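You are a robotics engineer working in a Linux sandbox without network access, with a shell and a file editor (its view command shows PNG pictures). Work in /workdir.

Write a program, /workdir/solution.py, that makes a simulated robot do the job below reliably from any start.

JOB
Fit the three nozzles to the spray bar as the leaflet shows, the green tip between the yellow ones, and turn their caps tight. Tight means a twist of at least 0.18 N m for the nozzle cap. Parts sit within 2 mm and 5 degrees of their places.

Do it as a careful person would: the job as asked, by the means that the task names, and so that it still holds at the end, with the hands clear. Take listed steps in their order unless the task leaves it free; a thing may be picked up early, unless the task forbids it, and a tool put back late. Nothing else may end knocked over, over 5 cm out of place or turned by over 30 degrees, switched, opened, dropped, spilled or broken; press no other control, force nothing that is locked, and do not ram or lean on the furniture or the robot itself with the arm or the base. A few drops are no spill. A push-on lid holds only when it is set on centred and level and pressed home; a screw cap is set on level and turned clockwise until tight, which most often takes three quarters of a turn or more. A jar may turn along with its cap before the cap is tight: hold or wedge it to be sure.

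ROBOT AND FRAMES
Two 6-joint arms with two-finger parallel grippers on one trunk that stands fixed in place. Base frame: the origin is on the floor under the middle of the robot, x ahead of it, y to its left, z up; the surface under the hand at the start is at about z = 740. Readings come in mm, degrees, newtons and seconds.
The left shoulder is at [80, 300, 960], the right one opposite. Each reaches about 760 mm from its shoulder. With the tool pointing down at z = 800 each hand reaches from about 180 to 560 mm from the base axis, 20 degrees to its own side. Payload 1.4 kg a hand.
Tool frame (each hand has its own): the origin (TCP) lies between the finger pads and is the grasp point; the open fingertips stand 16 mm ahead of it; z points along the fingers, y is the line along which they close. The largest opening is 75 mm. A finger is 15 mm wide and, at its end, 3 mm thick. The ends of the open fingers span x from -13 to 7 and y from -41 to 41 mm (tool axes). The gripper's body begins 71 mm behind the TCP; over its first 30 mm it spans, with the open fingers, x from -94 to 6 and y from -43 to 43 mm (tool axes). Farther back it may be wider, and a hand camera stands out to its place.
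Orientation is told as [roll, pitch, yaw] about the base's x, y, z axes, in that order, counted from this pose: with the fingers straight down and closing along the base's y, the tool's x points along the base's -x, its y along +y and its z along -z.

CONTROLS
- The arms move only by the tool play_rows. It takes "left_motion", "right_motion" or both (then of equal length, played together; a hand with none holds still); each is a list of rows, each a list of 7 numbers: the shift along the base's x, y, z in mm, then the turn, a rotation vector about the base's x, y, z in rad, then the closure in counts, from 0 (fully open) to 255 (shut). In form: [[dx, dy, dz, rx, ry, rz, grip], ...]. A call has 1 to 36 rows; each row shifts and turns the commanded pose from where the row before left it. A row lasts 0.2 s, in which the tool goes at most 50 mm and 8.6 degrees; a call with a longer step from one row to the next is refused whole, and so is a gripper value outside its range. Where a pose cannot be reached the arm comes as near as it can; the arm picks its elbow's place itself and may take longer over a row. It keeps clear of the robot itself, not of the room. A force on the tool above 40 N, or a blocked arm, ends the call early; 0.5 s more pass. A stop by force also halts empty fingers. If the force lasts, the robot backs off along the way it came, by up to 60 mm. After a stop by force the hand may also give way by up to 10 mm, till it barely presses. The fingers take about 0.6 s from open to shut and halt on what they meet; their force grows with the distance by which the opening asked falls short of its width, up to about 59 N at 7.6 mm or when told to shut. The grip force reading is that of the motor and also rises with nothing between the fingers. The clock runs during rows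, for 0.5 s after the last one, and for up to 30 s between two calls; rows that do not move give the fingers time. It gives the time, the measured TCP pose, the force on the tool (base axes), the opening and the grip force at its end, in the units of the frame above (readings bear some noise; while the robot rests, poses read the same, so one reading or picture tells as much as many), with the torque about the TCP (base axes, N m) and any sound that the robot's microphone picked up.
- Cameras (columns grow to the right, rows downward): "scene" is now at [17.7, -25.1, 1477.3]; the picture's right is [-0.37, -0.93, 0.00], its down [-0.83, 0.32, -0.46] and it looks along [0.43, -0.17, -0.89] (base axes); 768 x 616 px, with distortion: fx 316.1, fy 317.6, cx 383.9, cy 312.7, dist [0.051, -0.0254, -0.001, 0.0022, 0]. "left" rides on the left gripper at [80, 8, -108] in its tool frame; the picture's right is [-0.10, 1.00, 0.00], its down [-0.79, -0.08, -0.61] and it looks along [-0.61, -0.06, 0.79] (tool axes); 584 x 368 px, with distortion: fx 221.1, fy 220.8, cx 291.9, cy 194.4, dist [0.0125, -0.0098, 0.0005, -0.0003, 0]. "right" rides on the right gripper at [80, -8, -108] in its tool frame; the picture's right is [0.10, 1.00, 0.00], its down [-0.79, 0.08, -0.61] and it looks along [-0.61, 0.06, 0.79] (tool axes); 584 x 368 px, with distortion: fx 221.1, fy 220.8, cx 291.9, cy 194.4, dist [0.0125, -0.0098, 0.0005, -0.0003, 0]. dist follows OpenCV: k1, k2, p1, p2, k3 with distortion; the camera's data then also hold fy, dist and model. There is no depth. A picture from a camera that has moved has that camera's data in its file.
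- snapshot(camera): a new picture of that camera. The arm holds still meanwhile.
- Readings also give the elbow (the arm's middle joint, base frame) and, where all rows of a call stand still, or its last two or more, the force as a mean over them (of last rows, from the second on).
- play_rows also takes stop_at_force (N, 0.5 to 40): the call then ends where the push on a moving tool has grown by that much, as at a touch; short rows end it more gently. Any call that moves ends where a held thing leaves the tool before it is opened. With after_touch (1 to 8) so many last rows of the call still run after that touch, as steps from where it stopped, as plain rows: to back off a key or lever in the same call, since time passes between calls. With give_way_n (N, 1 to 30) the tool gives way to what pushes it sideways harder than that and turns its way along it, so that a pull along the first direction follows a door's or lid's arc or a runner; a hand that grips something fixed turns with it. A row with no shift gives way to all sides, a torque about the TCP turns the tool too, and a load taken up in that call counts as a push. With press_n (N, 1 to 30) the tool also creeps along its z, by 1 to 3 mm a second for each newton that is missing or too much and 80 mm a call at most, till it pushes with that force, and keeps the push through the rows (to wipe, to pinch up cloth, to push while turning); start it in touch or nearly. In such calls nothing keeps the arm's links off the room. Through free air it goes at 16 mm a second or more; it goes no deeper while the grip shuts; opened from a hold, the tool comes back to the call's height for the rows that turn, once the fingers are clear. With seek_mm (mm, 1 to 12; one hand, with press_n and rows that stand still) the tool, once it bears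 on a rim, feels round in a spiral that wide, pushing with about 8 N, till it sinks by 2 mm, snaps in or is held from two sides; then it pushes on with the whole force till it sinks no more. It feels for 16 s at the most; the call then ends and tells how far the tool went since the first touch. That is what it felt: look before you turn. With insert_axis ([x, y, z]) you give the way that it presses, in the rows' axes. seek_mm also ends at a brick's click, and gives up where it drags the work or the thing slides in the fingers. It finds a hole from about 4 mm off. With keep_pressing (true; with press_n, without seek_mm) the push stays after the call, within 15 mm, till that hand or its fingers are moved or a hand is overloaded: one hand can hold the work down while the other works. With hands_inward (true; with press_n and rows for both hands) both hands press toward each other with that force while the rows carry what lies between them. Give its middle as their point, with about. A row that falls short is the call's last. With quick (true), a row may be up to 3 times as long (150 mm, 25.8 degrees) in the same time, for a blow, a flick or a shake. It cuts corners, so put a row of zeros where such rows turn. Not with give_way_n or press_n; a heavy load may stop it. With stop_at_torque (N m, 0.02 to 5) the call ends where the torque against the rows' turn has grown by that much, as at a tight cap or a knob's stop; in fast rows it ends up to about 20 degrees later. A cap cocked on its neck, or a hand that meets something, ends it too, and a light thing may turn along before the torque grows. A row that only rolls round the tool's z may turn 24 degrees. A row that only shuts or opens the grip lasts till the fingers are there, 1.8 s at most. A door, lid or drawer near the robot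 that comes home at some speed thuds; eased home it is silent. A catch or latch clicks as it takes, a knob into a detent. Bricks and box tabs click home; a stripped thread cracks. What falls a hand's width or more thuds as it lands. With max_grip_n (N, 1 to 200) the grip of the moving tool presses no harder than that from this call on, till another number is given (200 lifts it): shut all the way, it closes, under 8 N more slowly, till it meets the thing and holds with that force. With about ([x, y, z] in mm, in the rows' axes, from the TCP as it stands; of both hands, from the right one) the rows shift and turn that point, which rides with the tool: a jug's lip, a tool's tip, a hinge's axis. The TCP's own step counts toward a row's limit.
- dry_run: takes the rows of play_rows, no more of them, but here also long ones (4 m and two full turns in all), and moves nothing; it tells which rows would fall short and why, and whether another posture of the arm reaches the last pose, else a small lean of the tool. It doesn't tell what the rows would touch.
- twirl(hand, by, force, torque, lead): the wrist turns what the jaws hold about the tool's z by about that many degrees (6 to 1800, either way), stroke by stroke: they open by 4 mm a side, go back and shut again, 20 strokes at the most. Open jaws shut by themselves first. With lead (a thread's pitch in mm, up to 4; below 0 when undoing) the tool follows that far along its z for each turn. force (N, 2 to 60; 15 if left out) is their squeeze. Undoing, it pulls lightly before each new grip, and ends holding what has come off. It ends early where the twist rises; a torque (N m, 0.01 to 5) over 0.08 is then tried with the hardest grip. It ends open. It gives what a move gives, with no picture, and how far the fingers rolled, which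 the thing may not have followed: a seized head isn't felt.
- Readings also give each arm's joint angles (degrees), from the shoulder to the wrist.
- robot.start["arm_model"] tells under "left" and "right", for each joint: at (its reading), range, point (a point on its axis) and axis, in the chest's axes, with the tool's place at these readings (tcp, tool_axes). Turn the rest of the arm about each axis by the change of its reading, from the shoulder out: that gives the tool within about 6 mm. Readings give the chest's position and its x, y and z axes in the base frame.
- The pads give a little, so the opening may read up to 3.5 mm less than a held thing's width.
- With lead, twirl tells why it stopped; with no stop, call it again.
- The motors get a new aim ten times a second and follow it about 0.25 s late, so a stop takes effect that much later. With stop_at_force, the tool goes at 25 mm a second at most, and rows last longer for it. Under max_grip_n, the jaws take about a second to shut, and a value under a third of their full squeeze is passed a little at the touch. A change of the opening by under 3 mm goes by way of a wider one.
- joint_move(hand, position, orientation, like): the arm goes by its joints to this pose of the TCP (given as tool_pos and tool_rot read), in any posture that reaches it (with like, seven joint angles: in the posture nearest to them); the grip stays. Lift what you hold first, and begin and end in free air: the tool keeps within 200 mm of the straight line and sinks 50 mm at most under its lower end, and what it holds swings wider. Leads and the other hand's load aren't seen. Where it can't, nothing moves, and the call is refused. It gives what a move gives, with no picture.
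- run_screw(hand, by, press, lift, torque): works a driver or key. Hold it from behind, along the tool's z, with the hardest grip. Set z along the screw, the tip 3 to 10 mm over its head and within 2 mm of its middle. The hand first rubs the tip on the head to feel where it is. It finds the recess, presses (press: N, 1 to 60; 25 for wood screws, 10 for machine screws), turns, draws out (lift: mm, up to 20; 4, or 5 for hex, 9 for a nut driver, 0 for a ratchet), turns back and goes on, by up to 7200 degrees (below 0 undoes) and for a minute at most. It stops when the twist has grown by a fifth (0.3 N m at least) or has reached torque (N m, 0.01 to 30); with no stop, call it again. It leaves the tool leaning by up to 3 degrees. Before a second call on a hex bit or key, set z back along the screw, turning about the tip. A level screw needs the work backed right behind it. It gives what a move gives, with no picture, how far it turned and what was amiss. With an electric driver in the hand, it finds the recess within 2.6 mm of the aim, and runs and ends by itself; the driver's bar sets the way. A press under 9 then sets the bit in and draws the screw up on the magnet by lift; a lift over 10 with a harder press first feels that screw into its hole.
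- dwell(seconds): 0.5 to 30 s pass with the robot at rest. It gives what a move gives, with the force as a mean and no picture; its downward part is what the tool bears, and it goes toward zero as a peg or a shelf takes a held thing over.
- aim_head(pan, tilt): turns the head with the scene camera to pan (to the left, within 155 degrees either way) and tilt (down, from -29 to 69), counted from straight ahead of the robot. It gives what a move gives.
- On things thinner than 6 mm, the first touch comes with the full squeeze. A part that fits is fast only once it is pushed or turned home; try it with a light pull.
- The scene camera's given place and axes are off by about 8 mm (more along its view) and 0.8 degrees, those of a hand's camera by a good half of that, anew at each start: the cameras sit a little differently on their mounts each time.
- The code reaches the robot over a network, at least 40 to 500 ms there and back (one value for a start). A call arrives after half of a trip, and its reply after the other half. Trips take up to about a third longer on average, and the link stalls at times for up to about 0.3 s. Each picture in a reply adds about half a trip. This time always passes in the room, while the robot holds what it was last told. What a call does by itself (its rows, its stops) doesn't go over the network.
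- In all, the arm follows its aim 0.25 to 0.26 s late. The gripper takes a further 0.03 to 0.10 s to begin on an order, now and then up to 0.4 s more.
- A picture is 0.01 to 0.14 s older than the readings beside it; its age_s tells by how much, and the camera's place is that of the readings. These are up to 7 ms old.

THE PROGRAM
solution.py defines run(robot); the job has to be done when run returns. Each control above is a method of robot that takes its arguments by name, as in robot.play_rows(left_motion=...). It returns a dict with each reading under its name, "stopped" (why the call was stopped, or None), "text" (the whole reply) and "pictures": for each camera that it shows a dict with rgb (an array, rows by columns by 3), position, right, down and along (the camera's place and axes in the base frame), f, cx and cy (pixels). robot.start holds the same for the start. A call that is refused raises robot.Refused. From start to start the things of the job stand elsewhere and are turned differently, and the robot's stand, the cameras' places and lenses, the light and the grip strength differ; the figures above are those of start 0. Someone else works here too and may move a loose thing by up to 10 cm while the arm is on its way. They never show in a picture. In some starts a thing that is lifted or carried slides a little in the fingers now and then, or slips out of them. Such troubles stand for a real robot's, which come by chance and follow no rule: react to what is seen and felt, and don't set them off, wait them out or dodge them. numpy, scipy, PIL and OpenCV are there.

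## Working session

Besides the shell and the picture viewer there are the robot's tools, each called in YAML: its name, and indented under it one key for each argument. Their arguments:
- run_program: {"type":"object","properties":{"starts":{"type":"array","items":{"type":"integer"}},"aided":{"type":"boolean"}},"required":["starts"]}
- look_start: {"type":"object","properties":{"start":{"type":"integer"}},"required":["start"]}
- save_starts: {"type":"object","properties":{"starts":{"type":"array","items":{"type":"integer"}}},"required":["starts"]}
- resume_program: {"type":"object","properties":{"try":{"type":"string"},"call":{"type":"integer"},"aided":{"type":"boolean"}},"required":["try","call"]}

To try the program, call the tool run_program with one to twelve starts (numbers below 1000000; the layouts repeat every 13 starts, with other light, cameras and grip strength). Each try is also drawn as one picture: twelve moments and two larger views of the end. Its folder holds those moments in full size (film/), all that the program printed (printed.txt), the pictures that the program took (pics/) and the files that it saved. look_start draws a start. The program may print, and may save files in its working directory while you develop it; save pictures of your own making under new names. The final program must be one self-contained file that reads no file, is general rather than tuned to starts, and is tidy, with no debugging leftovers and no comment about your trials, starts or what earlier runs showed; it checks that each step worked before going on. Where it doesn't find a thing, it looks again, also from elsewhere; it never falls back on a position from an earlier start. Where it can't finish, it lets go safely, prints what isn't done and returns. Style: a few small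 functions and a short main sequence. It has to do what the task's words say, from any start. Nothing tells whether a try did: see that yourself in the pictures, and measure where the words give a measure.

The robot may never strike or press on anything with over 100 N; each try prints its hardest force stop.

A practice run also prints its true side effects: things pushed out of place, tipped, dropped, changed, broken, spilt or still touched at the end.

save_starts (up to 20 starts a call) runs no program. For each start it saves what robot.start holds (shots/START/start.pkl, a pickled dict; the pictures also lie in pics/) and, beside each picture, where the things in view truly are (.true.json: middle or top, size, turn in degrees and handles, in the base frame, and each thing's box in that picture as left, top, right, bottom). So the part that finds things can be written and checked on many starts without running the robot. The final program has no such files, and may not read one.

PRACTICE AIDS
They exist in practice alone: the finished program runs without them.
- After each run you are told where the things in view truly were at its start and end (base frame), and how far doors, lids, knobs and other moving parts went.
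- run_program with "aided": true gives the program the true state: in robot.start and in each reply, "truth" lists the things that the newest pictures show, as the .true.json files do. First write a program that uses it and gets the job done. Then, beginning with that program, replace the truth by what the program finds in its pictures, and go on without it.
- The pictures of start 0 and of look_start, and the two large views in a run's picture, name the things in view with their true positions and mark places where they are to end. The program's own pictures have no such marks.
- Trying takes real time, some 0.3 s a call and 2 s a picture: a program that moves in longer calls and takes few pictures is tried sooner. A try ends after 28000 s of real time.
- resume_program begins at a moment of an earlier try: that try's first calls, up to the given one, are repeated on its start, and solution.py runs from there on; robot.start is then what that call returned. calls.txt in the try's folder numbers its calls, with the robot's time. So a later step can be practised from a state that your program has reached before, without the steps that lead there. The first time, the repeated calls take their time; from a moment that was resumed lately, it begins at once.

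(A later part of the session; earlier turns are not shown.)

```bash
cd /workdir; ls; ls dev runs 2>/dev/null; wc -l dev/*.py; cat dev/core.py
```

```text
dev
m0.png
m1.png
m2.png
pics
runs
shots
solution.py
start0
z.png
dev:
M0.pkl
__pycache__
an1.py
an2.py
an3.py
an4.py
an5.py
an6.py
an7.py
an8.py
an9.py
arms.py
barmodel.py
barviews.pkl
base.py
ck_cap.pkl
ck_cap2.pkl
core.py
data.py
dev.txt
exp.py
geo.py
job.py
kin.py
log.py
mont.py
parts.py
partviews.pkl
quiet.txt
room.py
show.py
t1.py
t2.py
t3.py
t4.py
t5.py
t6.py
t7.py
t8.py
tips.pkl
tips.py
vis.py

runs:
002_start10
003_start10
004_start10
005_start0
005_start10
005_start7
005_start8
006_start10
006_start7
007_start13
007_start14
007_start15
007_start16
007_start17
007_start18
007_start19
007_start20
007_start21
007_start22
007_start23
007_start24
008_start13
008_start18
008_start24
009_start23
010_start23
011_start23
012_start23
   15 dev/an1.py
   30 dev/an2.py
   13 dev/an3.py
    8 dev/an4.py
   15 dev/an5.py
   31 dev/an6.py
   44 dev/an7.py
   54 dev/an8.py
   13 dev/an9.py
  200 dev/arms.py
   18 dev/barmodel.py
   23 dev/base.py
  411 dev/core.py
   17 dev/data.py
   47 dev/exp.py
    9 dev/geo.py
  151 dev/job.py
   37 dev/kin.py
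   21 dev/log.py
   15 dev/mont.py
   17 dev/parts.py
  283 dev/room.py
   18 dev/show.py
   13 dev/t1.py
   28 dev/t2.py
   26 dev/t3.py
    8 dev/t4.py
   27 dev/t5.py
   22 dev/t6.py
   19 dev/t7.py
   14 dev/t8.py
   41 dev/tips.py
  139 dev/vis.py
 1827 total
"""Fit strainers, tips and caps to the spray bar and turn the caps tight.

Lengths are in mm and angles in radians unless a name says degrees. Poses are 4 x 4 matrices.
The arms' readings are off by several degrees, so both arms are calibrated against the bar with
their own cameras, and every grasp and insertion is guided by outlines fitted to the pictures.
"""
import itertools

import cv2
import numpy as np
from scipy.optimize import least_squares
from scipy.spatial.transform import Rotation

X, Y, Z = np.eye(3)
DEG = np.pi / 180
DOWN = np.diag([-1.0, 1.0, -1.0])      # the tool's axes with the fingers straight down
TABLE = 740.0
SOCKET_TOP = TABLE + 87.0
SOCKET_Y = (110.0, 0.0, -110.0)        # along the bar, from its middle socket


def log(*things):
    with np.printoptions(precision=2, suppress=True, linewidth=250):
        print(*[round(float(t), 2) if isinstance(t, (float, np.floating)) else t for t in things], file=LOGFILE, flush=True)


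LOGFILE = open("dev.txt", "w")


class Trouble(Exception):
    """A step did not work out; the caller looks again and retries."""


# ---------------------------------------------------------------- geometry

def unit(v):
    return v / np.maximum(np.linalg.norm(v, axis=-1, keepdims=True), 1e-12)


def rot(vector):
    return Rotation.from_rotvec(vector).as_matrix()


def rotvec(R):
    return Rotation.from_matrix(R).as_rotvec()


def frame(p=(0, 0, 0), R=np.eye(3)):
    p, R = np.asarray(p, float), np.asarray(R, float)
    T = np.zeros(np.broadcast_shapes(p.shape[:-1], R.shape[:-2]) + (4, 4))
    T[..., :3, :3], T[..., :3, 3], T[..., 3, 3] = R, p, 1
    return T


def inv(T):
    return np.linalg.inv(T)


def apply(T, points):
    return np.asarray(points, float) @ T[:3, :3].T + T[:3, 3]


def shifted(T, by):
    return frame(T[..., :3, 3] + by, T[..., :3, :3])


def turned(T, vector, about):
    R = rot(vector)
    return frame(about + R @ (T[:3, 3] - about), R @ T[:3, :3])


def nudged(T, step):
    return frame(T[:3, 3] + step[:3], rot(step[3:]) @ T[:3, :3])


def gap(T, T0):
    """The step that nudges T0 onto T."""
    return np.r_[T[:3, 3] - T0[:3, 3], rotvec(T[:3, :3] @ T0[:3, :3].T)]


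def swing(a, b):
    """The shortest turn that takes direction a to direction b."""
    a, b = unit(np.asarray(a, float)), unit(np.asarray(b, float))
    axis = np.cross(a, b)
    if np.linalg.norm(axis) < 1e-6:
        axis = np.cross(a, X if abs(a[0]) < 0.9 else Y)
    return unit(axis) * np.arccos(np.clip(a @ b, -1, 1))


def lever(arm):
    """Carries a small step (shift, turn) of a body to its point `arm` away."""
    A = np.eye(6)
    A[:3, 3:] = np.cross(np.eye(3), arm).T
    return A


def spread(mm, degrees):
    return np.diag(np.r_[np.broadcast_to(mm, 3), np.broadcast_to(degrees, 3) * DEG] ** 2)


def heading(yaw, tilt):
    """The tool's axes when it faces along yaw with its fingers tilted forward from straight down."""
    yaw, tilt = np.broadcast_arrays(yaw, tilt)
    return Rotation.from_euler("yz", np.stack([-tilt, yaw], -1)).as_matrix() @ DOWN


def tilt_of(tool):
    return np.arctan2(-tool[2, 0], -tool[2, 2])


def yaw_of(tool):
    return np.arctan2(-tool[0, 1], tool[1, 1])


# ---------------------------------------------------------------- shapes and their outlines

class Shape:
    """A solid made of rods (start, end, radius at each) and boxes (low, high corner).

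    Its outline consists of the rods' flanks and of rims (centre, axis, radius); spots are
    circles on its surface, bounded by +1 (the shape's colour inside) or -1 (outside).
    """

    def __init__(self, flanks, rims=(), spots=(), rods=(), boxes=(), pitch=1.3):
        self.flanks = [(np.array(a, float), np.array(b, float), ra, rb) for a, b, ra, rb in flanks]
        self.rods = self.flanks + [(np.array(a, float), np.array(b, float), r, r) for a, b, r in rods]
        self.boxes, self.pitch = np.array(boxes, float), pitch
        circles = []
        for centre, axis, radius, *sign in list(rims) + list(spots):
            count = int(np.clip(6.3 * radius / pitch, 16, 44))
            out = rot(np.outer(np.arange(count) * 2 * np.pi / count, axis)) @ unit(np.cross(axis, (1, 2, 3)))
            circles.append(np.c_[centre + radius * out, out, np.tile(np.r_[axis, sum(sign)], (count, 1))])
        self.circles = np.vstack(circles)

    def crossed(self, points, eye, behind=False, shrink=0.35):
        """Whether the solid lies between each point and the eye (or anywhere on that line)."""
        way, first = eye - points, -np.inf if behind else 0.0
        hit = np.zeros(len(points), bool)

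        def slab(origin, step, low, high):
            step = np.where(np.abs(step) < 1e-9, 1e-9, step)
            return np.sort([(low - origin) / step, (high - origin) / step], axis=0)

        for a, b, ra, rb in self.rods:
            length, axis = np.linalg.norm(b - a), unit(b - a)
            height, climb = (points - a) @ axis, way @ axis
            o, d = points - a - np.outer(height, axis), way - np.outer(climb, axis)
            A, B = (d * d).sum(1) + 1e-9, (o * d).sum(1)
            square = B * B - A * ((o * o).sum(1) - (min(ra, rb) - shrink) ** 2)
            root = np.sqrt(np.maximum(square, 0))
            enter, leave = slab(height, climb, shrink, length - shrink)
            enter, leave = np.maximum(enter, (-B - root) / A), np.minimum(leave, (-B + root) / A)
            hit |= (square > 0) & (np.maximum(enter, first) < np.minimum(leave, 1))
        for low, high in self.boxes:
            enter, leave = slab(points, way, low, high)
            hit |= np.maximum(enter.max(1), first) < np.minimum(leave.min(1), 1)
        return hit

    def outline(self, eye):
        """Points, tangents and outward directions of the edges that are seen from the eye."""
        P, out, axis, sign = np.split(self.circles, [3, 6, 9], axis=1)
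        face, flank, spot = ((eye - P) * axis).sum(1) > 0, ((eye - P) * out).sum(1) > 0, sign[:, 0] != 0
        edges = np.c_[P, np.cross(axis, out), np.where(sign != 0, out * sign, out + axis)]
        spots, edges = edges[spot & face], [edges[~spot & (face != flank)]]
        for a, b, ra, rb in self.flanks:
            length, axis = np.linalg.norm(b - a), unit(b - a)
            height = (eye - a) @ axis
            radial = eye - a - height * axis
            cosine = (ra + (rb - ra) * height / length) / max(np.linalg.norm(radial), 1e-6)
            count = int(np.clip(length / self.pitch, 2, 22))
            for side in (1, -1) if abs(cosine) < 0.98 else ():
                out = cosine * unit(radial) + side * np.sqrt(1 - cosine ** 2) * np.cross(axis, unit(radial))
                p0, p1 = a + ra * out, b + rb * out
                along = (np.arange(count)[:, None] + 0.5) / count
                edges.append(np.c_[p0 + along * (p1 - p0), np.tile(np.r_[unit(p1 - p0), out], (count, 1))])
        edges = np.vstack(edges)
        edges = edges[~self.crossed(edges[:, :3] + 0.3 * edges[:, 6:], eye, behind=True)]
        return np.split(np.vstack([edges, spots[~self.crossed(spots[:, :3], eye)]]), 3, axis=1)


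def bar_shape(open_sockets=(True, True, True)):
    """The spray bar; its origin is the middle of the centre socket's mouth."""
    flanks = [((0, a, -49), (0, b, -49), 11.5, 11.5)
              for a, b in ((-198, -182), (-155, -129), (-91, -19), (19, 91), (129, 155), (182, 198))]
    flanks += [((0, 201 * s, -49), (0, 213.4 * s, -49), 14, 14) for s in (1, -1)]
    boxes = [((-18, y - 11, -87), (18, y + 11, -31)) for y in (168, -168)]
    rims, spots, rods = [((0, -213.9, -49), -Y, 13.7)], [], [((0, -200, -49), (0, 200, -49), 11.5)]
    for y, is_open in zip(SOCKET_Y, open_sockets):
        flanks += [((0, y, -29), (0, y, -12), 12.27, 12.27), ((0, y, -11), (0, y, -0.6), 12.53, 12.53),
                   ((-18, y, -49.45), (-29.2, y, -49.45), 10.54, 10.54)]
        rods += [((0, y, -34), (0, y, 0), 11.5), ((0, y, -49.45), (-30.2, y, -49.45), 10)]
        rims += [((0, y, -0.3), Z, 12.24), ((-29.7, y, -49.45), -X, 10.24)]
        spots += [((0, y, 0), Z, 8.76, 1)] * is_open
        boxes += [((-15, y - 16, -64), (15, y + 16, -33))]
    return Shape(flanks, rims, spots, rods, boxes, pitch=2.5)


def lathe(*pieces, spots=()):
    """A part turned about z from pieces (low, high, radius at each); its origin is its foot."""
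    rims = [(h * Z, s * Z, r) for low, high, r0, r1 in pieces for h, s, r in ((low, -1, r0), (high, 1, r1))]
    return Shape([(low * Z, high * Z, r0, r1) for low, high, r0, r1 in pieces], rims, spots)


class Kind:
    """A kind of part: its shape, the tint that makes it stand out, and how it is held and seated."""

    def __init__(self, name, shape, hue, tint, height, radius, lying, pinch, width, seat):
        self.name, self.shape, self.tint = name, shape, np.float32(tint)
        self.hue = np.reshape(hue, (2, 2)).T       # the bounds of its redness and blueness
        self.height, self.radius = height, radius
        self.lying = lying * DEG                   # how far its axis is from upright when it lies
        self.pinch, self.width = pinch, width      # how far down the fingers reach on it, and its width there
        self.seat = seat                           # its foot's height over the socket's mouth when fitted


TIP_SHAPE = lathe((0, 4.3, 8.4, 8.4), (4.3, 17, 6.4, 5.9), (17, 18.8, 5.9, 4.7))
STRAINER = Kind("blue strainer", lathe((0, 25, 6.2, 6.2), (25, 26.6, 8.5, 8.5), spots=[(26.6 * Z, Z, 3.9, -1)]),
                (-0.8, 0.6, 0.25, 9), (0, -1, 1), 26.6, 8.5, 84, 16.5, 17.0, -31.0)
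YELLOW = Kind("yellow tip", TIP_SHAPE, (0.25, 1.2, -9, -0.42), (0, 1, -1), 18.8, 8.5, 102, 7.0, 12.4, -4.5)
GREEN = Kind("green tip", TIP_SHAPE, (-9, 0, -9, -0.26), (0, 1, -1), 18.8, 8.5, 102, 7.0, 12.4, -4.5)
CAP = Kind("cap", lathe((0, 14.7, 17.1, 17.0)), (1.0, 9, -0.42, 0.6), (1, -1, 0), 15.0, 17.0, 90, 3.0, 34.0, -10.0)
KINDS = (STRAINER, YELLOW, GREEN, CAP)
BAR_TINT = np.float32([1, -2, 0])


# ---------------------------------------------------------------- pictures

class View:
    """A picture with the pose of its camera and a mask of what the gripper hides."""

    def __init__(self, picture):
        self.rgb = picture["rgb"].astype(np.float32)
        axes = np.array([picture["right"], picture["down"], picture["along"]]).T
        self.pose = frame(picture["position"], rot(rotvec(axes)))
        self.focal = np.array([picture["f"], picture.get("fy", picture["f"])])
        self.centre = np.array([picture["cx"], picture["cy"]])
        self.dist = np.array(picture.get("dist", np.zeros(5)), float)
        self.hidden = np.zeros(self.rgb.shape[:2], bool)
        self.table = np.zeros(3)

    def colours(self):
        """Each pixel's redness, blueness and brightness, counted from the table's."""
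        red, green, blue = np.moveaxis(np.log(cv2.GaussianBlur(self.rgb, (0, 0), 0.8) + 10), -1, 0)
        return np.float32(np.dstack([red - green, blue - green, green]) - self.table)

    def blobs(self, kind):
        """The patches that have this kind's colour, as arrays of pixels, the largest first."""
        hue = self.colours()[..., :2]
        mask = ((hue > kind.hue[0]) & (hue < kind.hue[1])).all(-1) & ~self.hidden
        count, labels = cv2.connectedComponents(cv2.dilate(mask.astype(np.uint8), np.ones((3, 3), np.uint8)))
        pixels, labels = np.argwhere(mask)[:, ::-1], labels[mask]
        return sorted((pixels[labels == k] for k in range(1, count)), key=len, reverse=True)

    @property
    def eye(self):
        return self.pose[:3, 3]

    def local(self, points):
        return (points - self.eye) @ self.pose[:3, :3]

    def project(self, points):
        Q = self.local(points)
        x, y = np.moveaxis(np.clip(Q[..., :2] / np.maximum(Q[..., 2:], 1e-3), -1.8, 1.8), -1, 0)
        r = x * x + y * y
        k1, k2, p1, p2, k3 = self.dist
        gain = 1 + r * (k1 + r * (k2 + r * k3))
        return self.centre + self.focal * np.stack([x * gain + 2 * p1 * x * y + p2 * (r + 2 * x * x),
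                                                    y * gain + 2 * p2 * x * y + p1 * (r + 2 * y * y)], -1)

    def rays(self, pixels):
        K = np.array([[self.focal[0], 0, self.centre[0]], [0, self.focal[1], self.centre[1]], [0, 0, 1]])
        flat = cv2.undistortPoints(np.array(pixels, float).reshape(-1, 1, 2), K, self.dist).reshape(-1, 2)
        return unit(np.c_[flat, np.ones(len(flat))] @ self.pose[:3, :3].T)

    def on_level(self, pixel, z):
        ray = self.rays(pixel)[0]
        return self.eye + ray * (z - self.eye[2]) / min(ray[2], -1e-3)

    def sees(self, points, margin=2):
        uv = self.project(points)
        inside = ((uv > margin) & (uv < np.array(self.hidden.shape[::-1]) - 1 - margin)).all(-1)
        at = np.where(inside[..., None], uv, 0).round().astype(int)
        return inside & (self.local(points)[..., 2] > 15) & ~self.hidden[at[..., 1], at[..., 0]]

    def sample(self, image, points):
        uv = self.project(points).astype(np.float32)
        return cv2.remap(image, uv.reshape(len(uv), -1, 2), None, cv2.INTER_LINEAR).reshape(
            uv.shape[:-1] + image.shape[2:])

    def cover(self, hulls, grow):
        """Marks the convex hulls of these sets of points as hidden."""
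        mask = np.zeros(self.hidden.shape, np.uint8)
        for points in hulls:
            points = points[self.local(points)[:, 2] > 5]
            if len(points):
                cv2.fillConvexPoly(mask, cv2.convexHull(self.project(points).round().astype(np.int32)), 1)
        self.hidden |= cv2.dilate(mask, np.ones((2 * grow + 1,) * 2, np.uint8)) > 0


def seen_outline(view, shape, pose, others=()):
    """The visible outline's points in the room, their pixels and their outward normals there."""
    P, tangent, out = shape.outline(apply(inv(pose), view.eye))
    P = apply(pose, P)
    seen = view.sees(P)
    for other, at in others:
        seen &= ~other.crossed(apply(inv(at), P), apply(inv(at), view.eye), shrink=-1.0)
    P, tangent, out = P[seen], tangent[seen] @ pose[:3, :3].T, out[seen] @ pose[:3, :3].T
    uv = view.project(P)
    normal = unit((view.project(P + 0.1 * tangent) - uv)[:, ::-1] * [1, -1])
    return P, uv, normal * np.sign(((view.project(P + 0.1 * out) - uv) * normal).sum(1))[:, None]


def find_edges(image, uv, normal, reach):
    """How far along each normal the image falls most steeply, and how clear that edge is (0 to 1)."""
    steps = np.arange(-reach - 2, reach + 2.01, 0.5)
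    grid, across = uv[:, None] + steps[:, None] * normal[:, None], normal[:, None, ::-1] * [1, -1]
    profile = sum(cv2.remap(image, (grid + k * across).astype(np.float32), None, cv2.INTER_CUBIC,
                            borderMode=cv2.BORDER_REPLICATE) for k in (-0.8, 0, 0.8)) / 3
    taps = np.arange(-2, 2.01, 0.5)
    taps = -taps * np.exp(-taps ** 2 / 1.28)
    fall = cv2.filter2D(profile, -1, np.float32([taps / taps[taps > 0].sum()]))[:, 3:-3]
    before, here, after, steps = fall[:, :-2], fall[:, 1:-1], fall[:, 2:], steps[4:-4]
    merit = ((here >= before) & (here > after)) * np.sqrt(np.maximum(here, 0)) * np.exp(-0.5 * (steps / reach) ** 2)
    best = np.arange(len(uv)), merit.argmax(1)
    a, b, c = before[best], here[best], after[best]
    offset = steps[best[1]] + 0.5 * np.clip(0.5 * (a - c) / np.minimum(a - 2 * b + c, -1e-6), -1, 1)
    return offset, np.clip(b / 8 - 0.5, 0, 1) * (merit[best] > 0)


class Fit:
    """A fitted pose, its covariance, and how much of the outline met an edge (a count, a share)."""

    def __init__(self, pose, cov, met=0.0, share=0.0):
        self.pose, self.cov, self.met, self.share = pose, cov, met, share


def fit_outline(shape, tint, views, prior, cov, start=None, others=(), reaches=(6, 4, 3, 2, 2)):
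    """Moves the shape until its outline lies on the edges in all views.

    Blur makes outlines look a little wider or narrower, so each view has that as an unknown too.
    """
    pose, size = prior if start is None else start, 6 + len(views)
    images = [view.rgb @ tint for view in views]
    weight = np.eye(size) / 0.3 ** 2
    weight[:6, :6] = np.linalg.inv(cov)
    for reach in reaches:
        rows = []
        for k, (view, image) in enumerate(zip(views, images)):
            P, uv, normal = seen_outline(view, shape, pose, others)
            if len(P):
                Q = view.local(P)
                m = normal * view.focal / Q[:, 2:]
                push = np.c_[m, -(m * Q[:, :2]).sum(1) / Q[:, 2]] @ view.pose[:3, :3].T
                rows.append(np.c_[push, np.cross(P - pose[:3, 3], push), np.tile(np.eye(len(views))[k], (len(P), 1)),
                                  np.transpose(find_edges(image, uv, normal, reach))])
        if not rows:
            return Fit(prior, cov)
        rows = np.vstack(rows)
        J, offset, clear = rows[:, :-2], rows[:, -2], rows[:, -1]
        pull, step = weight @ np.r_[gap(pose, prior), np.zeros(len(views))], np.zeros(size)
        for scale in np.maximum(reach / np.array([2, 3, 3]), 0.7):
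            w = clear / (1 + ((offset - J @ step) / scale) ** 2) ** 2 / max(reach / 3, 0.8) ** 2
            H = J.T @ (J * w[:, None]) + weight
            step = np.linalg.solve(H, J.T @ (w * offset) - pull)
        pose = nudged(pose, step[:6])
    met = clear * (np.abs(offset - J @ step) < 0.9)
    return Fit(pose, np.linalg.inv(H)[:6, :6], met.sum(), met.mean())


def search_outline(shape, tint, view, prior, cov, span, ranges=(1.0,), others=()):
    """Like fit_outline, for a shape that may lie up to `span` pixels from where it is expected."""
    image = cv2.GaussianBlur(view.rgb @ tint, (0, 0), 1.5)
    slope = np.array(np.gradient(image))[::-1]
    slope = np.pad(slope / (np.hypot(*slope) + 4) * ~view.hidden, ((0, 0), (span, span), (span, span)))
    guesses = []
    for scale in ranges:
        pose = shifted(prior, (prior[:3, 3] - view.eye) * (scale - 1))
        _, uv, normal = seen_outline(view, shape, pose, others)
        votes = np.zeros((2 * span + 1,) * 2)
        for (u, v), n in zip(uv.round().astype(int), normal):
            patch = slope[:, v:v + 2 * span + 1, u:u + 2 * span + 1]
            votes += np.maximum(-n[0] * patch[0] - n[1] * patch[1], 0) ** 3
        for _ in range(3 if len(uv) else 0):
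            v, u = np.unravel_index(votes.argmax(), votes.shape)
            turn = swing(*view.rays([uv.mean(0), uv.mean(0) + (u - span, v - span)]))
            guesses.append((votes[v, u], turned(pose, turn, view.eye)))
            votes[max(v - 5, 0):v + 6, max(u - 5, 0):u + 6] = 0
    guesses = sorted(guesses, key=lambda guess: -guess[0])[:1 + len(ranges)]
    fits = [fit_outline(shape, tint, [view], prior, cov, start, others, (8, 6, 4, 3, 2, 2)) for _, start in guesses]
    return max(fits, key=lambda fit: fit.met, default=Fit(prior, cov))


def find_fingertips(view, guesses):
    """The pixels of the two dark fingers' ends near the guessed ones, or None if the table behind them is not bare."""
    green, colours = cv2.GaussianBlur(view.rgb[..., 1], (0, 0), 0.6), view.colours()
    up = unit((guesses[1] - guesses[0])[::-1] * [1, -1])
    up, ends = -up * np.sign(up[1]), []
    for guess in guesses:
        u, v = (guess - (34, 28)).round().astype(int)
        window = np.s_[v:v + 68, u:u + 68]
        patch = cv2.resize(green[window], None, fx=8, fy=8, interpolation=cv2.INTER_CUBIC)
        dark, table = np.percentile(patch, 4), np.median(patch[:160])
        labels = cv2.connectedComponents((patch < 0.42 * dark + 0.58 * table).astype(np.uint8))[1]
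        finger = np.bincount(labels[-1], minlength=2)[1:].argmax() + 1
        pixels = (np.argwhere(labels == finger)[:, ::-1] + 0.5) / 8 - 0.5 + (u, v)
        if len(pixels) < 500 or patch.max() > 1.35 * table or np.abs(colours[window][..., 1]).max() > 0.35:
            return None
        top = np.sort(pixels @ up)[-20]
        middle = pixels[pixels @ up > top - 3].mean(0)
        ends.append(middle + (top - middle @ up) * up)
    return np.array(ends)
```

```bash
cd /workdir; cat dev/arms.py
```

```text
from core import *


# ---------------------------------------------------------------- the arms

FINGER_END = np.array([7.0, 1.3, 13.0])      # the corner that the hand's camera sees, with the jaws shut
PAD = np.array([-0.5, 0.0, 6.0])             # the point between the pads at which things are pinched
JOINT_LOW = np.array([-120, -60, 14, -68, -80, -111]) * DEG
JOINT_HIGH = np.array([120, 110, 150, 96, 80, 111]) * DEG
FRICTION = np.array([0.22, 0.75, 0.3, 0.45, 0.33, 0.3]) * DEG      # how far each joint trails its command


def beads(*rows):
    """Balls (x, y, z, radius) strung evenly from one to another: (first, last, count)."""
    return np.vstack([np.linspace(*row) for row in rows])


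FINGER = beads(((5.5, 1.5, 11.5, 1.5), (-3.5, 1.5, 11.5, 1.5), 3), ((5, 2, 6, 2), (1, 7, -20, 7), 4),
               ((-3, 11, -33, 11), (-6, 17, -50, 15), 2), ((-8, 2, 6, 2), (-26, 7, -16, 7), 4),
               ((-37, 11, -29, 10), (-70, 14, -46, 12), 3), ((-86, 8, -48, 8), (-86, 24, -50, 8), 2))
HAND = beads(((-9, -28, -75, 17), (-9, 28, -75, 17), 3), ((-79, -28, -75, 17), (-79, 28, -75, 17), 3),
             ((-50, 0, -100, 42), (-44, 0, -166, 42), 3), ((5, 0, -124, 9), (62, 0, -122, 9), 4),
             ((85, 0, -119, 18), (85, 0, -119, 18), 1))
LINKS = beads(((0, 1, 0, 0, 0, 50), (0, 0, 1, 0, 0, 50), 5), ((0, 0, 0.8, 0.2, 0, 50), (0, 0, 0, 1, 0, 45), 5),
              ((0, 0, 0, 0.5, 0.5, 45), (0, 0, 0, 0, 1, 42), 2))      # weights of the joints' points, and a radius


class Chain:
    """An arm's kinematics. The joints: swivel, shoulder, elbow, wrist pitch, wrist yaw, roll."""

    def __init__(self, start, side):
        model = start["arm_model"][side]
        points = np.array(model["point"]) + start["chest position"]
        axes = np.array(model["tool_axes"]).T
        tcp = np.array(model["tcp"]) + start["chest position"]
        wrist = points[6] + axes[:, 2] * ((points[5] - points[6]) @ axes[:, 2])
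        self.base = np.r_[points[0, :2], points[1, 2]]
        self.links = np.linalg.norm(np.diff([self.base, points[1], points[3], points[4], wrist], axis=0), axis=1)
        self.wrist = (wrist - tcp) @ axes * (1, 0, 1)

    def forward(self, q):
        """The tool's poses and the points of base, shoulder, elbow, wrist pitch and wrist."""
        q = np.asarray(q, float)
        swivel, pitch = rot(q[..., :1] * Z), np.cumsum(q[..., 1:4], -1)[..., None]
        out = swivel[..., :, 0]
        steps = np.concatenate([out[..., None, :], np.sin(pitch) * out[..., None, :] + np.cos(pitch) * Z], -2)
        points = self.base + np.cumsum(np.concatenate([0 * steps[..., :1, :], steps * self.links[:, None]], -2), -2)
        R = swivel @ rot(pitch[..., 2, :] * Y) @ rot(q[..., 4:5] * X) @ rot(q[..., 5:] * Z)
        return frame(points[..., 4, :] - R @ self.wrist, R), points

    def inverse(self, tool):
        """The joint angles for these poses, and whether each is well within reach."""
        R = tool[..., :3, :3]
        wrist = tool[..., :3, 3] + R @ self.wrist - self.base
        swivel = np.arctan2(wrist[..., 1], wrist[..., 0])
        R = rot(-swivel[..., None] * Z) @ R
        pitch = np.arctan2(R[..., 0, 2], R[..., 2, 2]) % (2 * np.pi)
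        offset, upper, fore, hand = self.links
        r = np.hypot(wrist[..., 0], wrist[..., 1]) - offset - hand * np.sin(pitch)
        h = wrist[..., 2] - hand * np.cos(pitch)
        elbow = np.arccos(np.clip((r * r + h * h - upper ** 2 - fore ** 2) / (2 * upper * fore), -1, 1))
        shoulder = np.arctan2(r, h) - np.arctan2(fore * np.sin(elbow), upper + fore * np.cos(elbow))
        q = np.stack([swivel, shoulder, elbow, pitch - shoulder - elbow, np.arcsin(np.clip(-R[..., 1, 2], -1, 1)),
                      np.arctan2(R[..., 1, 0], R[..., 1, 1])], -1)
        return q, ((q > JOINT_LOW) & (q < JOINT_HIGH)).all(-1)

    def jacobian(self, q, mount=np.eye(4)):
        poses = self.forward(q + np.vstack([np.zeros(6), 1e-4 * np.eye(6)]))[0] @ mount
        return np.array([gap(pose, poses[0]) for pose in poses[1:]]).T / 1e-4


def finger_hulls(tool, opening):
    """Sets of points whose convex hulls make up the fingers and the gripper's body."""
    sections = [[(7.5, 0, 13.5), (7.5, 3, 13.5), (-5.5, 0, 13.5), (-5.5, 3, 13.5)],
                [(8, 0, -15), (8, 13, -15), (-36, 0, -15), (-36, 13, -15)],
                [(8, 0, -44), (8, 26, -44), (-94, 0, -40), (-94, 32, -42)],
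                [(8, 0, -62), (8, 32, -62), (-94, 0, -62), (-94, 32, -62)]]
    pieces = [(np.array(a + b) + opening / 2 * Y) * (1, side, 1)
              for a, b in zip(sections, sections[1:]) for side in (1, -1)]
    pieces.append(list(itertools.product((8, -94), (-46, 46), (-58, -100))))
    return [apply(tool, points) for points in pieces]


class Arm:
    """One arm. Its `q` and `tool` are the best estimates of where it truly is."""

    def __init__(self, robot, side):
        self.robot, self.side, self.sign = robot, side, 1 if side == "left" else -1
        self.chain = Chain(robot.start, side)
        self.offsets, self.table_colour, self.grip, self.load = np.zeros(6), np.zeros(3), 0, None
        self.take(robot.start)
        self.command = self.reading
        self.mount = inv(self.reading) @ View(robot.start["pictures"][side]).pose

    def take(self, reply):
        axes = Rotation.from_euler("xyz", reply[self.side + "_tool_rot"], degrees=True).as_matrix() @ DOWN
        self.reading, self.reply = frame(reply[self.side + "_tool_pos"], axes), reply
        self.opening = reply[self.side + "_width"]

    @property
    def q(self):
        return self.chain.inverse(self.reading)[0] + self.offsets

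    @property
    def tool(self):
        return self.chain.forward(self.q)[0]

    def home(self):
        return frame((250, 480 * self.sign, 990), heading(40 * DEG * self.sign, 0))

    def play(self, commands, **options):
        """Sends the tool through these commanded poses, a row each."""
        for first in range(0, len(commands), 36):
            batch = [self.command] + list(commands[first:first + 36])
            rows = [[*map(float, gap(b, a)), self.grip] for a, b in zip(batch, batch[1:])]
            self.take(self.robot.play_rows(**{self.side + "_motion": rows}, **options))
            self.command = batch[-1]
            if self.reply["stopped"]:
                self.command = self.reading
                break
        return self.reply["stopped"]

    def follow(self, path, speed=150.0, lead=1.0, **options):
        """Goes through the joint angles of `path`, leading each joint by its friction."""
        here, track = self.q, []
        aim = self.chain.inverse(self.command)[0] + self.offsets
        for goal in path:
            step = gap(*self.chain.forward([goal, here])[0])
            size = max(np.linalg.norm(step[:3]), 280 * np.linalg.norm(step[3:]), 170 * np.abs(goal - here).max())
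            ahead = lead * FRICTION * np.clip((goal - here) / (0.15 * DEG), -1, 1)
            count = int(size / (0.2 * speed)) + 1
            track += list(np.linspace(here, goal, count + 1)[1:] + ahead)
            here = goal
        poses = [self.command]
        for q in track:
            for count in itertools.count(1):
                rows = self.chain.forward(np.linspace(aim, q, count + 1) - self.offsets)[0]
                steps = np.array([gap(b, a) for a, b in zip(rows, rows[1:])])
                if np.linalg.norm(steps[:, :3], axis=1).max() < 47 and np.linalg.norm(steps[:, 3:], axis=1).max() < 0.14:
                    break
            poses, aim = poses + list(rows[1:]), q
        return self.play(poses[1:], **options)

    def line(self, goal, start=None):
        """Joint angles along the straight line to a pose, or None if it leaves the arm's reach."""
        start = self.tool if start is None else start
        step = gap(goal, start)
        count = int(max(np.linalg.norm(step[:3]) / 20, np.linalg.norm(step[3:]) / (6 * DEG))) + 1
        q, _ = self.chain.inverse(np.array([nudged(start, step * (k + 1) / count) for k in range(count)]))
        return q if ((q > JOINT_LOW - 6 * DEG) & (q < JOINT_HIGH + 4 * DEG)).all() else None

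    def slide(self, goal, speed=60.0, **options):
        path = self.line(goal)
        if path is None:
            raise Trouble(f"the {self.side} arm does not reach")
        return self.follow(path, speed, **options)

    def jaws(self, opening, **options):
        self.grip = int(np.clip(round(255 * (1 - opening / 75)), 0, 255))
        self.play([self.command] * 2, **options)

    def look(self):
        view = View(self.robot.snapshot(camera=self.side)["pictures"][self.side])
        view.pose, view.table = self.tool @ self.mount, self.table_colour
        view.cover(finger_hulls(self.tool, self.opening), 2)
        return view

    def find_mount(self):
        """Over bare table: learns the table's colour and, from the fingertips, where the camera sits on the hand."""
        A, b = [], []
        for opening in (75, 44):
            self.jaws(opening)
            view = self.look()
            self.table_colour = view.table = view.table + np.median(view.colours()[110:160, 200:390], (0, 1))
            ends = (FINGER_END + self.opening / 2 * Y) * np.array([(1, -1, 1), (1, 1, 1)])
            pixels = find_fingertips(view, view.project(apply(self.tool, ends)))
            if pixels is None:
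                return False
            A += [np.eye(3) - np.outer(ray, ray) for ray in view.rays(pixels) @ self.tool[:3, :3]]
            b += [across @ end for across, end in zip(A[-2:], ends)]
        A, b = np.vstack(A), np.concatenate(b)
        place = np.linalg.lstsq(A, b, rcond=None)[0]
        if np.abs(A @ place - b).max() > 0.5:
            return False
        self.mount[:3, 3] = place
        return True

    def body(self, q, opening=None):
        """The centres and radii of balls that stand for the hand, its load and the arm."""
        tool, joints = self.chain.forward(q)
        finger = FINGER + (0, (self.opening if opening is None else opening) / 2, 0, 0)
        balls = np.vstack([finger, finger * (1, -1, 1, 1), HAND] + ([self.load.balls()] if self.load else []))
        hand = np.einsum("...ij,nj->...ni", tool[..., :3, :3], balls[:, :3]) + tool[..., None, :3, 3]
        return np.concatenate([hand, LINKS[:, :5] @ joints], -2), np.r_[balls[:, 3], LINKS[:, 5]]

    def vantage(self, target, azimuth, elevation, distance, tilt, skew=0.0):
        """The tool's poses from which the camera looks down on a target."""
        R = heading(azimuth + skew, tilt)
        eye = target - heading(azimuth, np.pi / 2 - elevation)[..., 2] * np.asarray(distance)[..., None]
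        return frame(eye - R @ self.mount[:3, 3], R)
```

```bash
cd /workdir; cat dev/room.py
```

```text
from arms import *


# ---------------------------------------------------------------- the workplace

SLANTS = np.arange(-30, 31, 1.5) * DEG      # how askew the bar and the leaflet may stand


def grid(*axes):
    return [a.ravel() for a in np.meshgrid(*axes, indexing="ij")]


def flat(position, yaw=0.0):
    return frame(position, rot(yaw * Z))


def block(pose, centre, half, radius=0.0, axes=np.eye(3)):
    """A box whose edges along its z are rounded; with no width of its own it is a cylinder."""
    return inv(pose @ frame(centre, axes)), np.array(half, float), radius


def corners(solid):
    to_local, half, radius = solid
    return apply(inv(to_local), np.array(list(itertools.product((-1, 1), repeat=3))) * (half + (radius, radius, 0)))


def distance(solids, points):
    """How far each point lies outside the nearest solid."""
    nearest = points[..., 2] - TABLE
    for to_local, half, radius in solids:
        x, y, z = np.moveaxis(np.abs(apply(to_local, points)) - half, -1, 0)
        side = np.hypot(np.maximum(x, 0), np.maximum(y, 0)) + np.minimum(np.maximum(x, y), 0) - radius
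        outside = np.hypot(np.maximum(side, 0), np.maximum(z, 0)) + np.minimum(np.maximum(side, z), 0)
        nearest = np.minimum(nearest, outside)
    return nearest


def find_slab(view, merit, level, size, yaws, farthest):
    """The pose of the level rectangle that is best filled with merit and has none around it, and that contrast."""
    x, y = np.meshgrid(np.arange(230, 900, 3.0), np.arange(-720, 720, 3.0), indexing="ij")
    top = view.sample(np.float32(merit * ~view.hidden), np.dstack([x, y, level + 0 * x]))
    around, best = np.dstack(np.mgrid[-240:241:3, -240:241:3]), (0.0, None)
    for yaw in yaws:
        outside = (np.abs(around @ rot(yaw * Z)[:2, :2]) - np.array(size) / 2).max(-1)
        inner, border = np.clip(0.5 - outside / 3, 0, 1), np.clip(2.5 - np.abs(outside - 7.5) / 3, 0, 1)
        contrast = cv2.filter2D(top, -1, inner / inner.sum() - border / border.sum(), borderType=cv2.BORDER_CONSTANT)
        k = (contrast * (x < farthest)).argmax()
        if contrast.flat[k] > best[0]:
            best = contrast.flat[k], flat((x.flat[k], y.flat[k], level), yaw)
    return best


class Part:
    """A loose part. Its pose is that of its foot, and `cov` tells how well that is known."""

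    def __init__(self, kind, pose, cov):
        self.kind, self.pose, self.cov = kind, pose, cov

    @property
    def centre(self):
        return apply(self.pose, self.kind.height / 2 * Z)

    def solid(self):
        return block(self.pose, self.kind.height / 2 * Z, (0, 0, self.kind.height / 2), self.kind.radius)

    def balls(self):
        radius = min(self.kind.radius, self.kind.height / 2)
        heights = np.outer((radius, self.kind.height - radius), Z)
        ring = (self.kind.radius - radius) * np.array([X, Y, -X, -Y])
        centres = apply(self.pose, np.unique((heights[:, None] + ring).reshape(-1, 3), axis=0))
        return np.c_[centres, np.full(len(centres), radius)]


class Room:
    """What stands on the table, and free ways for the arms between it."""

    def __init__(self, robot):
        self.robot, self.arms = robot, [Arm(robot, "left"), Arm(robot, "right")]
        self.bar = self.leaflet = self.holder = None
        self.parts, self.fitted = [], [[], [], []]

    def other(self, arm):
        return self.arms[arm is self.arms[0]]

    def socket(self, index):
        return self.bar @ frame(SOCKET_Y[index] * Y)

    def bar_shape(self):
        return bar_shape([not kinds for kinds in self.fitted])

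    def fitted_solids(self):
        return [Part(kind, self.socket(k) @ frame(kind.seat * Z), None).solid()
                for k, kinds in enumerate(self.fitted) for kind in kinds]

    def leaflet_solids(self):
        if self.leaflet is None:
            return []
        return [block(self.leaflet, (74, 0, 132), (3, 212, 153), 0, rot(29 * DEG * Y)),
                block(self.leaflet, (105, 0, 5), (95, 212, 5))]

    def solids(self, without=None):
        """The obstacles; `without` is the part that is being handled."""
        if self.bar is None:
            return []
        solids = [block(self.bar, (0, 18, -49), (0, 0, 232), 13, rot(np.pi / 2 * X))]
        for y in SOCKET_Y:
            solids += [block(self.bar, (0, y, -20), (0, 0, 20), 12.6), block(self.bar, (-8, y, -49), (17, 10, 16), 6)]
        for y in (168, -168):
            solids += [block(self.bar, (0, y, -59), (18, 11, 28)), block(self.bar, (0, y, -84), (48, 12, 3))]
        if self.holder is not None:
            on_it = without is not None and self.on_holder(without.centre)
            solids += [block(self.holder, (0, 0, -4), (60, 75, 5 if on_it else 14))]
        loose = [block(frame(part.centre), (0, 0, 0), (0, 0, 15), part.kind.radius + 4)
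                 for part in self.parts if part is not without]
        return solids + loose + self.fitted_solids() + self.leaflet_solids()

    def on_holder(self, point):
        return self.holder is not None and (np.abs(apply(inv(self.holder), point)[:2]) < (62, 77)).all()

    def clearance(self, arm, q, opening=None, without=None, other_at=None):
        """How far the arm stays from everything, the other arm included, at these joint angles."""
        points, radii = arm.body(q, opening)
        clear = (distance(self.solids(without), points) - radii).min(-1)
        other = self.other(arm)
        for centre, radius in zip(*other.body(other.q if other_at is None else other_at)):
            if radius > 5:
                clear = np.minimum(clear, (np.linalg.norm(points - centre, axis=-1) - radii).min(-1) - radius - 10)
        return clear

    def rate(self, arm, poses, **options):
        """The joint angles and clearances for these poses; out of reach counts as no clearance."""
        q, reached = arm.chain.inverse(poses)
        clear = np.full(reached.shape, -99.0)
        clear[reached] = self.clearance(arm, q[reached], **options)
        return q, clear

    def travel(self, arm, goal, without=None, speed=180.0):
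        """Takes the tool to a pose by the shortest way that keeps clear of everything."""
        ends = arm.q, arm.chain.inverse(goal)[0]
        detours = []
        for end in ends:
            tool = arm.chain.forward(end)[0]
            back = unit((arm.chain.base - tool[:3, 3]) * (1, 1, 0))
            up, away = grid((0, 30, 70, 130), (0, 60, 140))
            q, clear = self.rate(arm, shifted(tool, np.outer(up, Z) + np.outer(away, back)), without=without)
            detours.append([end] + list(q[clear > 10]))
        home = [[], [arm.chain.inverse(arm.home())[0]]]
        routes = [np.array([ends[0], a] + via + [b, ends[1]]) for a, b, via in itertools.product(*detours, home)]
        routes.sort(key=lambda route: np.linalg.norm(np.diff(route, axis=0), axis=1).sum())
        at_ends, best = self.clearance(arm, np.array(ends), without=without), (-np.inf, None)
        for route in routes:
            q = np.vstack([np.linspace(a, b, int(np.abs(b - a).max() / (1.5 * DEG)) + 2)
                           for a, b in zip(route, route[1:])])
            tcp = arm.chain.forward(q)[0][:, :3, 3]
            leeway = np.linalg.norm(tcp[:, None] - tcp[[0, -1]], axis=2) * 0.15 + at_ends - 3
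            spare = (self.clearance(arm, q, without=without) - np.minimum(leeway.min(1), 25)).min()
            best = max(best, (spare, route), key=lambda pair: pair[0])
            if spare >= 0:
                break
        if best[0] < -12:
            raise Trouble(f"the {arm.side} arm has no free way")
        if arm.follow(best[1][1:], speed):
            raise Trouble(f"the {arm.side} arm was stopped: {arm.reply['stopped']}")

    def park(self):
        for arm in sorted(self.arms, key=lambda arm: arm.tool[0, 3]):
            if np.linalg.norm(gap(arm.tool, arm.home())[:3]) > 40:
                self.travel(arm, arm.home())

    def overview(self, pan):
        """A picture from the head, with all that lies beyond the table's edges hidden."""
        self.robot.aim_head(pan=pan, tilt=55)
        view = View(self.robot.snapshot(camera="scene")["pictures"]["scene"])
        x, y = grid(np.arange(260, 600, 10), np.arange(-400, 400, 10))
        view.table = np.median(view.sample(view.colours(), np.c_[x, y, TABLE + 0 * x]), 0)
        bare = np.uint8((np.abs(view.colours()) < (0.17, 0.12, 0.5)).all(-1))
        labels = cv2.connectedComponents(cv2.erode(bare, np.ones((3, 3), np.uint8)))[1]
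        table = np.argwhere(labels == np.bincount(labels.ravel(), minlength=2)[1:].argmax() + 1)[:, ::-1]
        view.hidden = cv2.fillConvexPoly(np.zeros_like(bare), cv2.convexHull(table.astype(np.int32)), 1) == 0
        return view

    def align(self, view):
        """Finds the bar in an overview and, by it, sets the head camera's pose right."""
        red, _, bright = np.moveaxis(view.colours(), -1, 0)
        _, pipe = find_slab(view, (red > 0.12) & (bright < 0.1), SOCKET_TOP - 49, (24, 430), SLANTS, 750)
        if pipe is None:
            return False
        fit = search_outline(self.bar_shape(), BAR_TINT, view, shifted(pipe, 49 * Z),
                             spread((40, 40, 25), (0.01, 0.01, 3)), 25, (0.98, 1.02))
        if fit.share < 0.5:
            return False
        if self.bar is None:
            ray = fit.pose[:3, 3] - view.eye
            self.bar = shifted(fit.pose, ray * (SOCKET_TOP - fit.pose[2, 3]) / ray[2])
        view.pose = self.bar @ inv(fit.pose) @ view.pose
        return True

    def spot_parts(self, view):
        """The loose parts that a view shows, roughly placed."""
        barb = block(self.bar, (0, 232, -49), (7, 22, 7))
        view.cover([corners(solid) for solid in self.leaflet_solids() + self.fitted_solids() + [barb]], 2)
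        parts = []
        for kind in KINDS:
            for pixels in view.blobs(kind):
                centre = view.on_level(pixels.mean(0), TABLE + kind.height / 2 + 2)
                area = len(pixels) * (view.local(centre)[2] / view.focal[0]) ** 2
                apart = all(part.kind is not kind or np.linalg.norm(part.centre - centre) > 22 for part in parts)
                if 200 < centre[0] < 760 and 25 < area < 12 * kind.radius * kind.height and apart:
                    parts.append(Part(kind, frame(centre - kind.height / 2 * Z), spread((9, 9, 5), 0.5)))
        return parts

    def survey(self):
        """Takes the arms out of the way and notes where the things are now."""
        self.park()
        for pan in (0, 20, -20):
            view = self.overview(pan)
            if self.align(view):
                break
        else:
            raise Trouble("the spray bar is not to be seen")
        red, _, bright = np.moveaxis(view.colours(), -1, 0)
        white = (red > 0.25) & (bright > 0.15)
        contrast, foot = find_slab(view, white, TABLE, (30, 420), SLANTS, 800)
        self.leaflet = foot @ frame(-15 * X) if contrast > 0.15 else None
        self.parts = self.spot_parts(view)
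        contrast, holder = find_slab(view, white, TABLE + 8, (120, 150), np.arange(-90, 90, 3) * DEG, 740)
        self.holder = holder if contrast > 0.35 else None

    def sight_bar(self, view, others=(), doubt=1.0):
        """Where the bar seems to be in a hand's view."""
        cov = spread(12 * doubt, 2.5 * doubt)
        return search_outline(self.bar_shape(), BAR_TINT, view, self.bar, cov, int(12 * doubt), others=others)

    def lookouts(self, arm, count):
        """Poses, as unlike as may be, from which an arm's camera sees the bar."""
        index, turn, elevation, far = grid(range(3), np.array([-35, 0, 35]) * DEG, np.array([28, 45, 62]) * DEG,
                                           (210, 290))
        target = np.array([apply(self.socket(k), -30 * Z) for k in index])
        bearing = np.arctan2(*(target - arm.chain.base).T[1::-1])
        q, clear = self.rate(arm, arm.vantage(target, bearing + turn, elevation, far, 76 * DEG - elevation))
        q = q[clear > 45]
        chosen = [q[np.linalg.norm(q - q.mean(0), axis=1).argmin()]]
        while len(chosen) < count:
            chosen.append(q[np.linalg.norm(q[:, None] - chosen, axis=2).min(1).argmax()])
        return arm.chain.forward(np.array(chosen))[0]

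    def adjust(self, sightings, seen_from_head):
        """Finds the joints' offsets and the bar's place that explain all sightings of the bar."""
        def misfit(x):
            self.bar = nudged(seen_from_head, np.r_[x[12:14], 0, 0, 0, x[14]])
            for arm, offsets in zip(self.arms, np.split(x[:12], 2)):
                arm.offsets = offsets
            return np.concatenate([x / scale] + [whiten @ gap(arm.chain.forward(q + arm.offsets)[0] @ bar, self.bar)
                                                 for arm, q, bar, whiten in sightings])

        scale = np.r_[np.tile([1, 1.5, 1.5, 3, 3, 3], 2) * DEG, 10, 10, 0.7 * DEG]
        start = np.r_[self.arms[0].offsets, self.arms[1].offsets, gap(self.bar, seen_from_head)[[0, 1, 5]]]
        return misfit(least_squares(misfit, start, x_scale=scale, loss="soft_l1", f_scale=1.5).x)[15:]

    def calibrate(self):
        """Brings both arms and the head into one frame with the bar."""
        seen_from_head, sightings = self.bar, []
        for arm in self.arms:
            for y in (330, 230, 430, 130):
                self.travel(arm, frame((235, y * arm.sign, 850), heading(0, -12 * DEG)))
                if arm.find_mount():
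                    break
            else:
                raise Trouble(f"the {arm.side} camera does not show its fingertips")
            count = 0
            for pose in self.lookouts(arm, 8):
                self.travel(arm, pose)
                fit = self.sight_bar(arm.look(), doubt=(4.0, 2.5, 1.5)[min(count, 2)])
                if fit.share > 0.5 and fit.met > 80:
                    A, count = lever(fit.pose[:3, 3] - arm.tool[:3, 3]), count + 1
                    whiten = np.linalg.inv(np.linalg.cholesky(fit.cov + A @ spread(1.0, 0.35) @ A.T))
                    sightings.append((arm, arm.q - arm.offsets, inv(arm.tool) @ fit.pose, whiten))
                    self.adjust(sightings, seen_from_head)
                log("sight", arm.side, fit.share, fit.met, gap(fit.pose, self.bar), arm.offsets / DEG)
            if count < 4:
                raise Trouble(f"the {arm.side} camera does not find the bar")
            self.travel(arm, arm.home())
        log("misfit", self.adjust(sightings, seen_from_head).reshape(-1, 6).std(0), self.bar[:3, 3])
```

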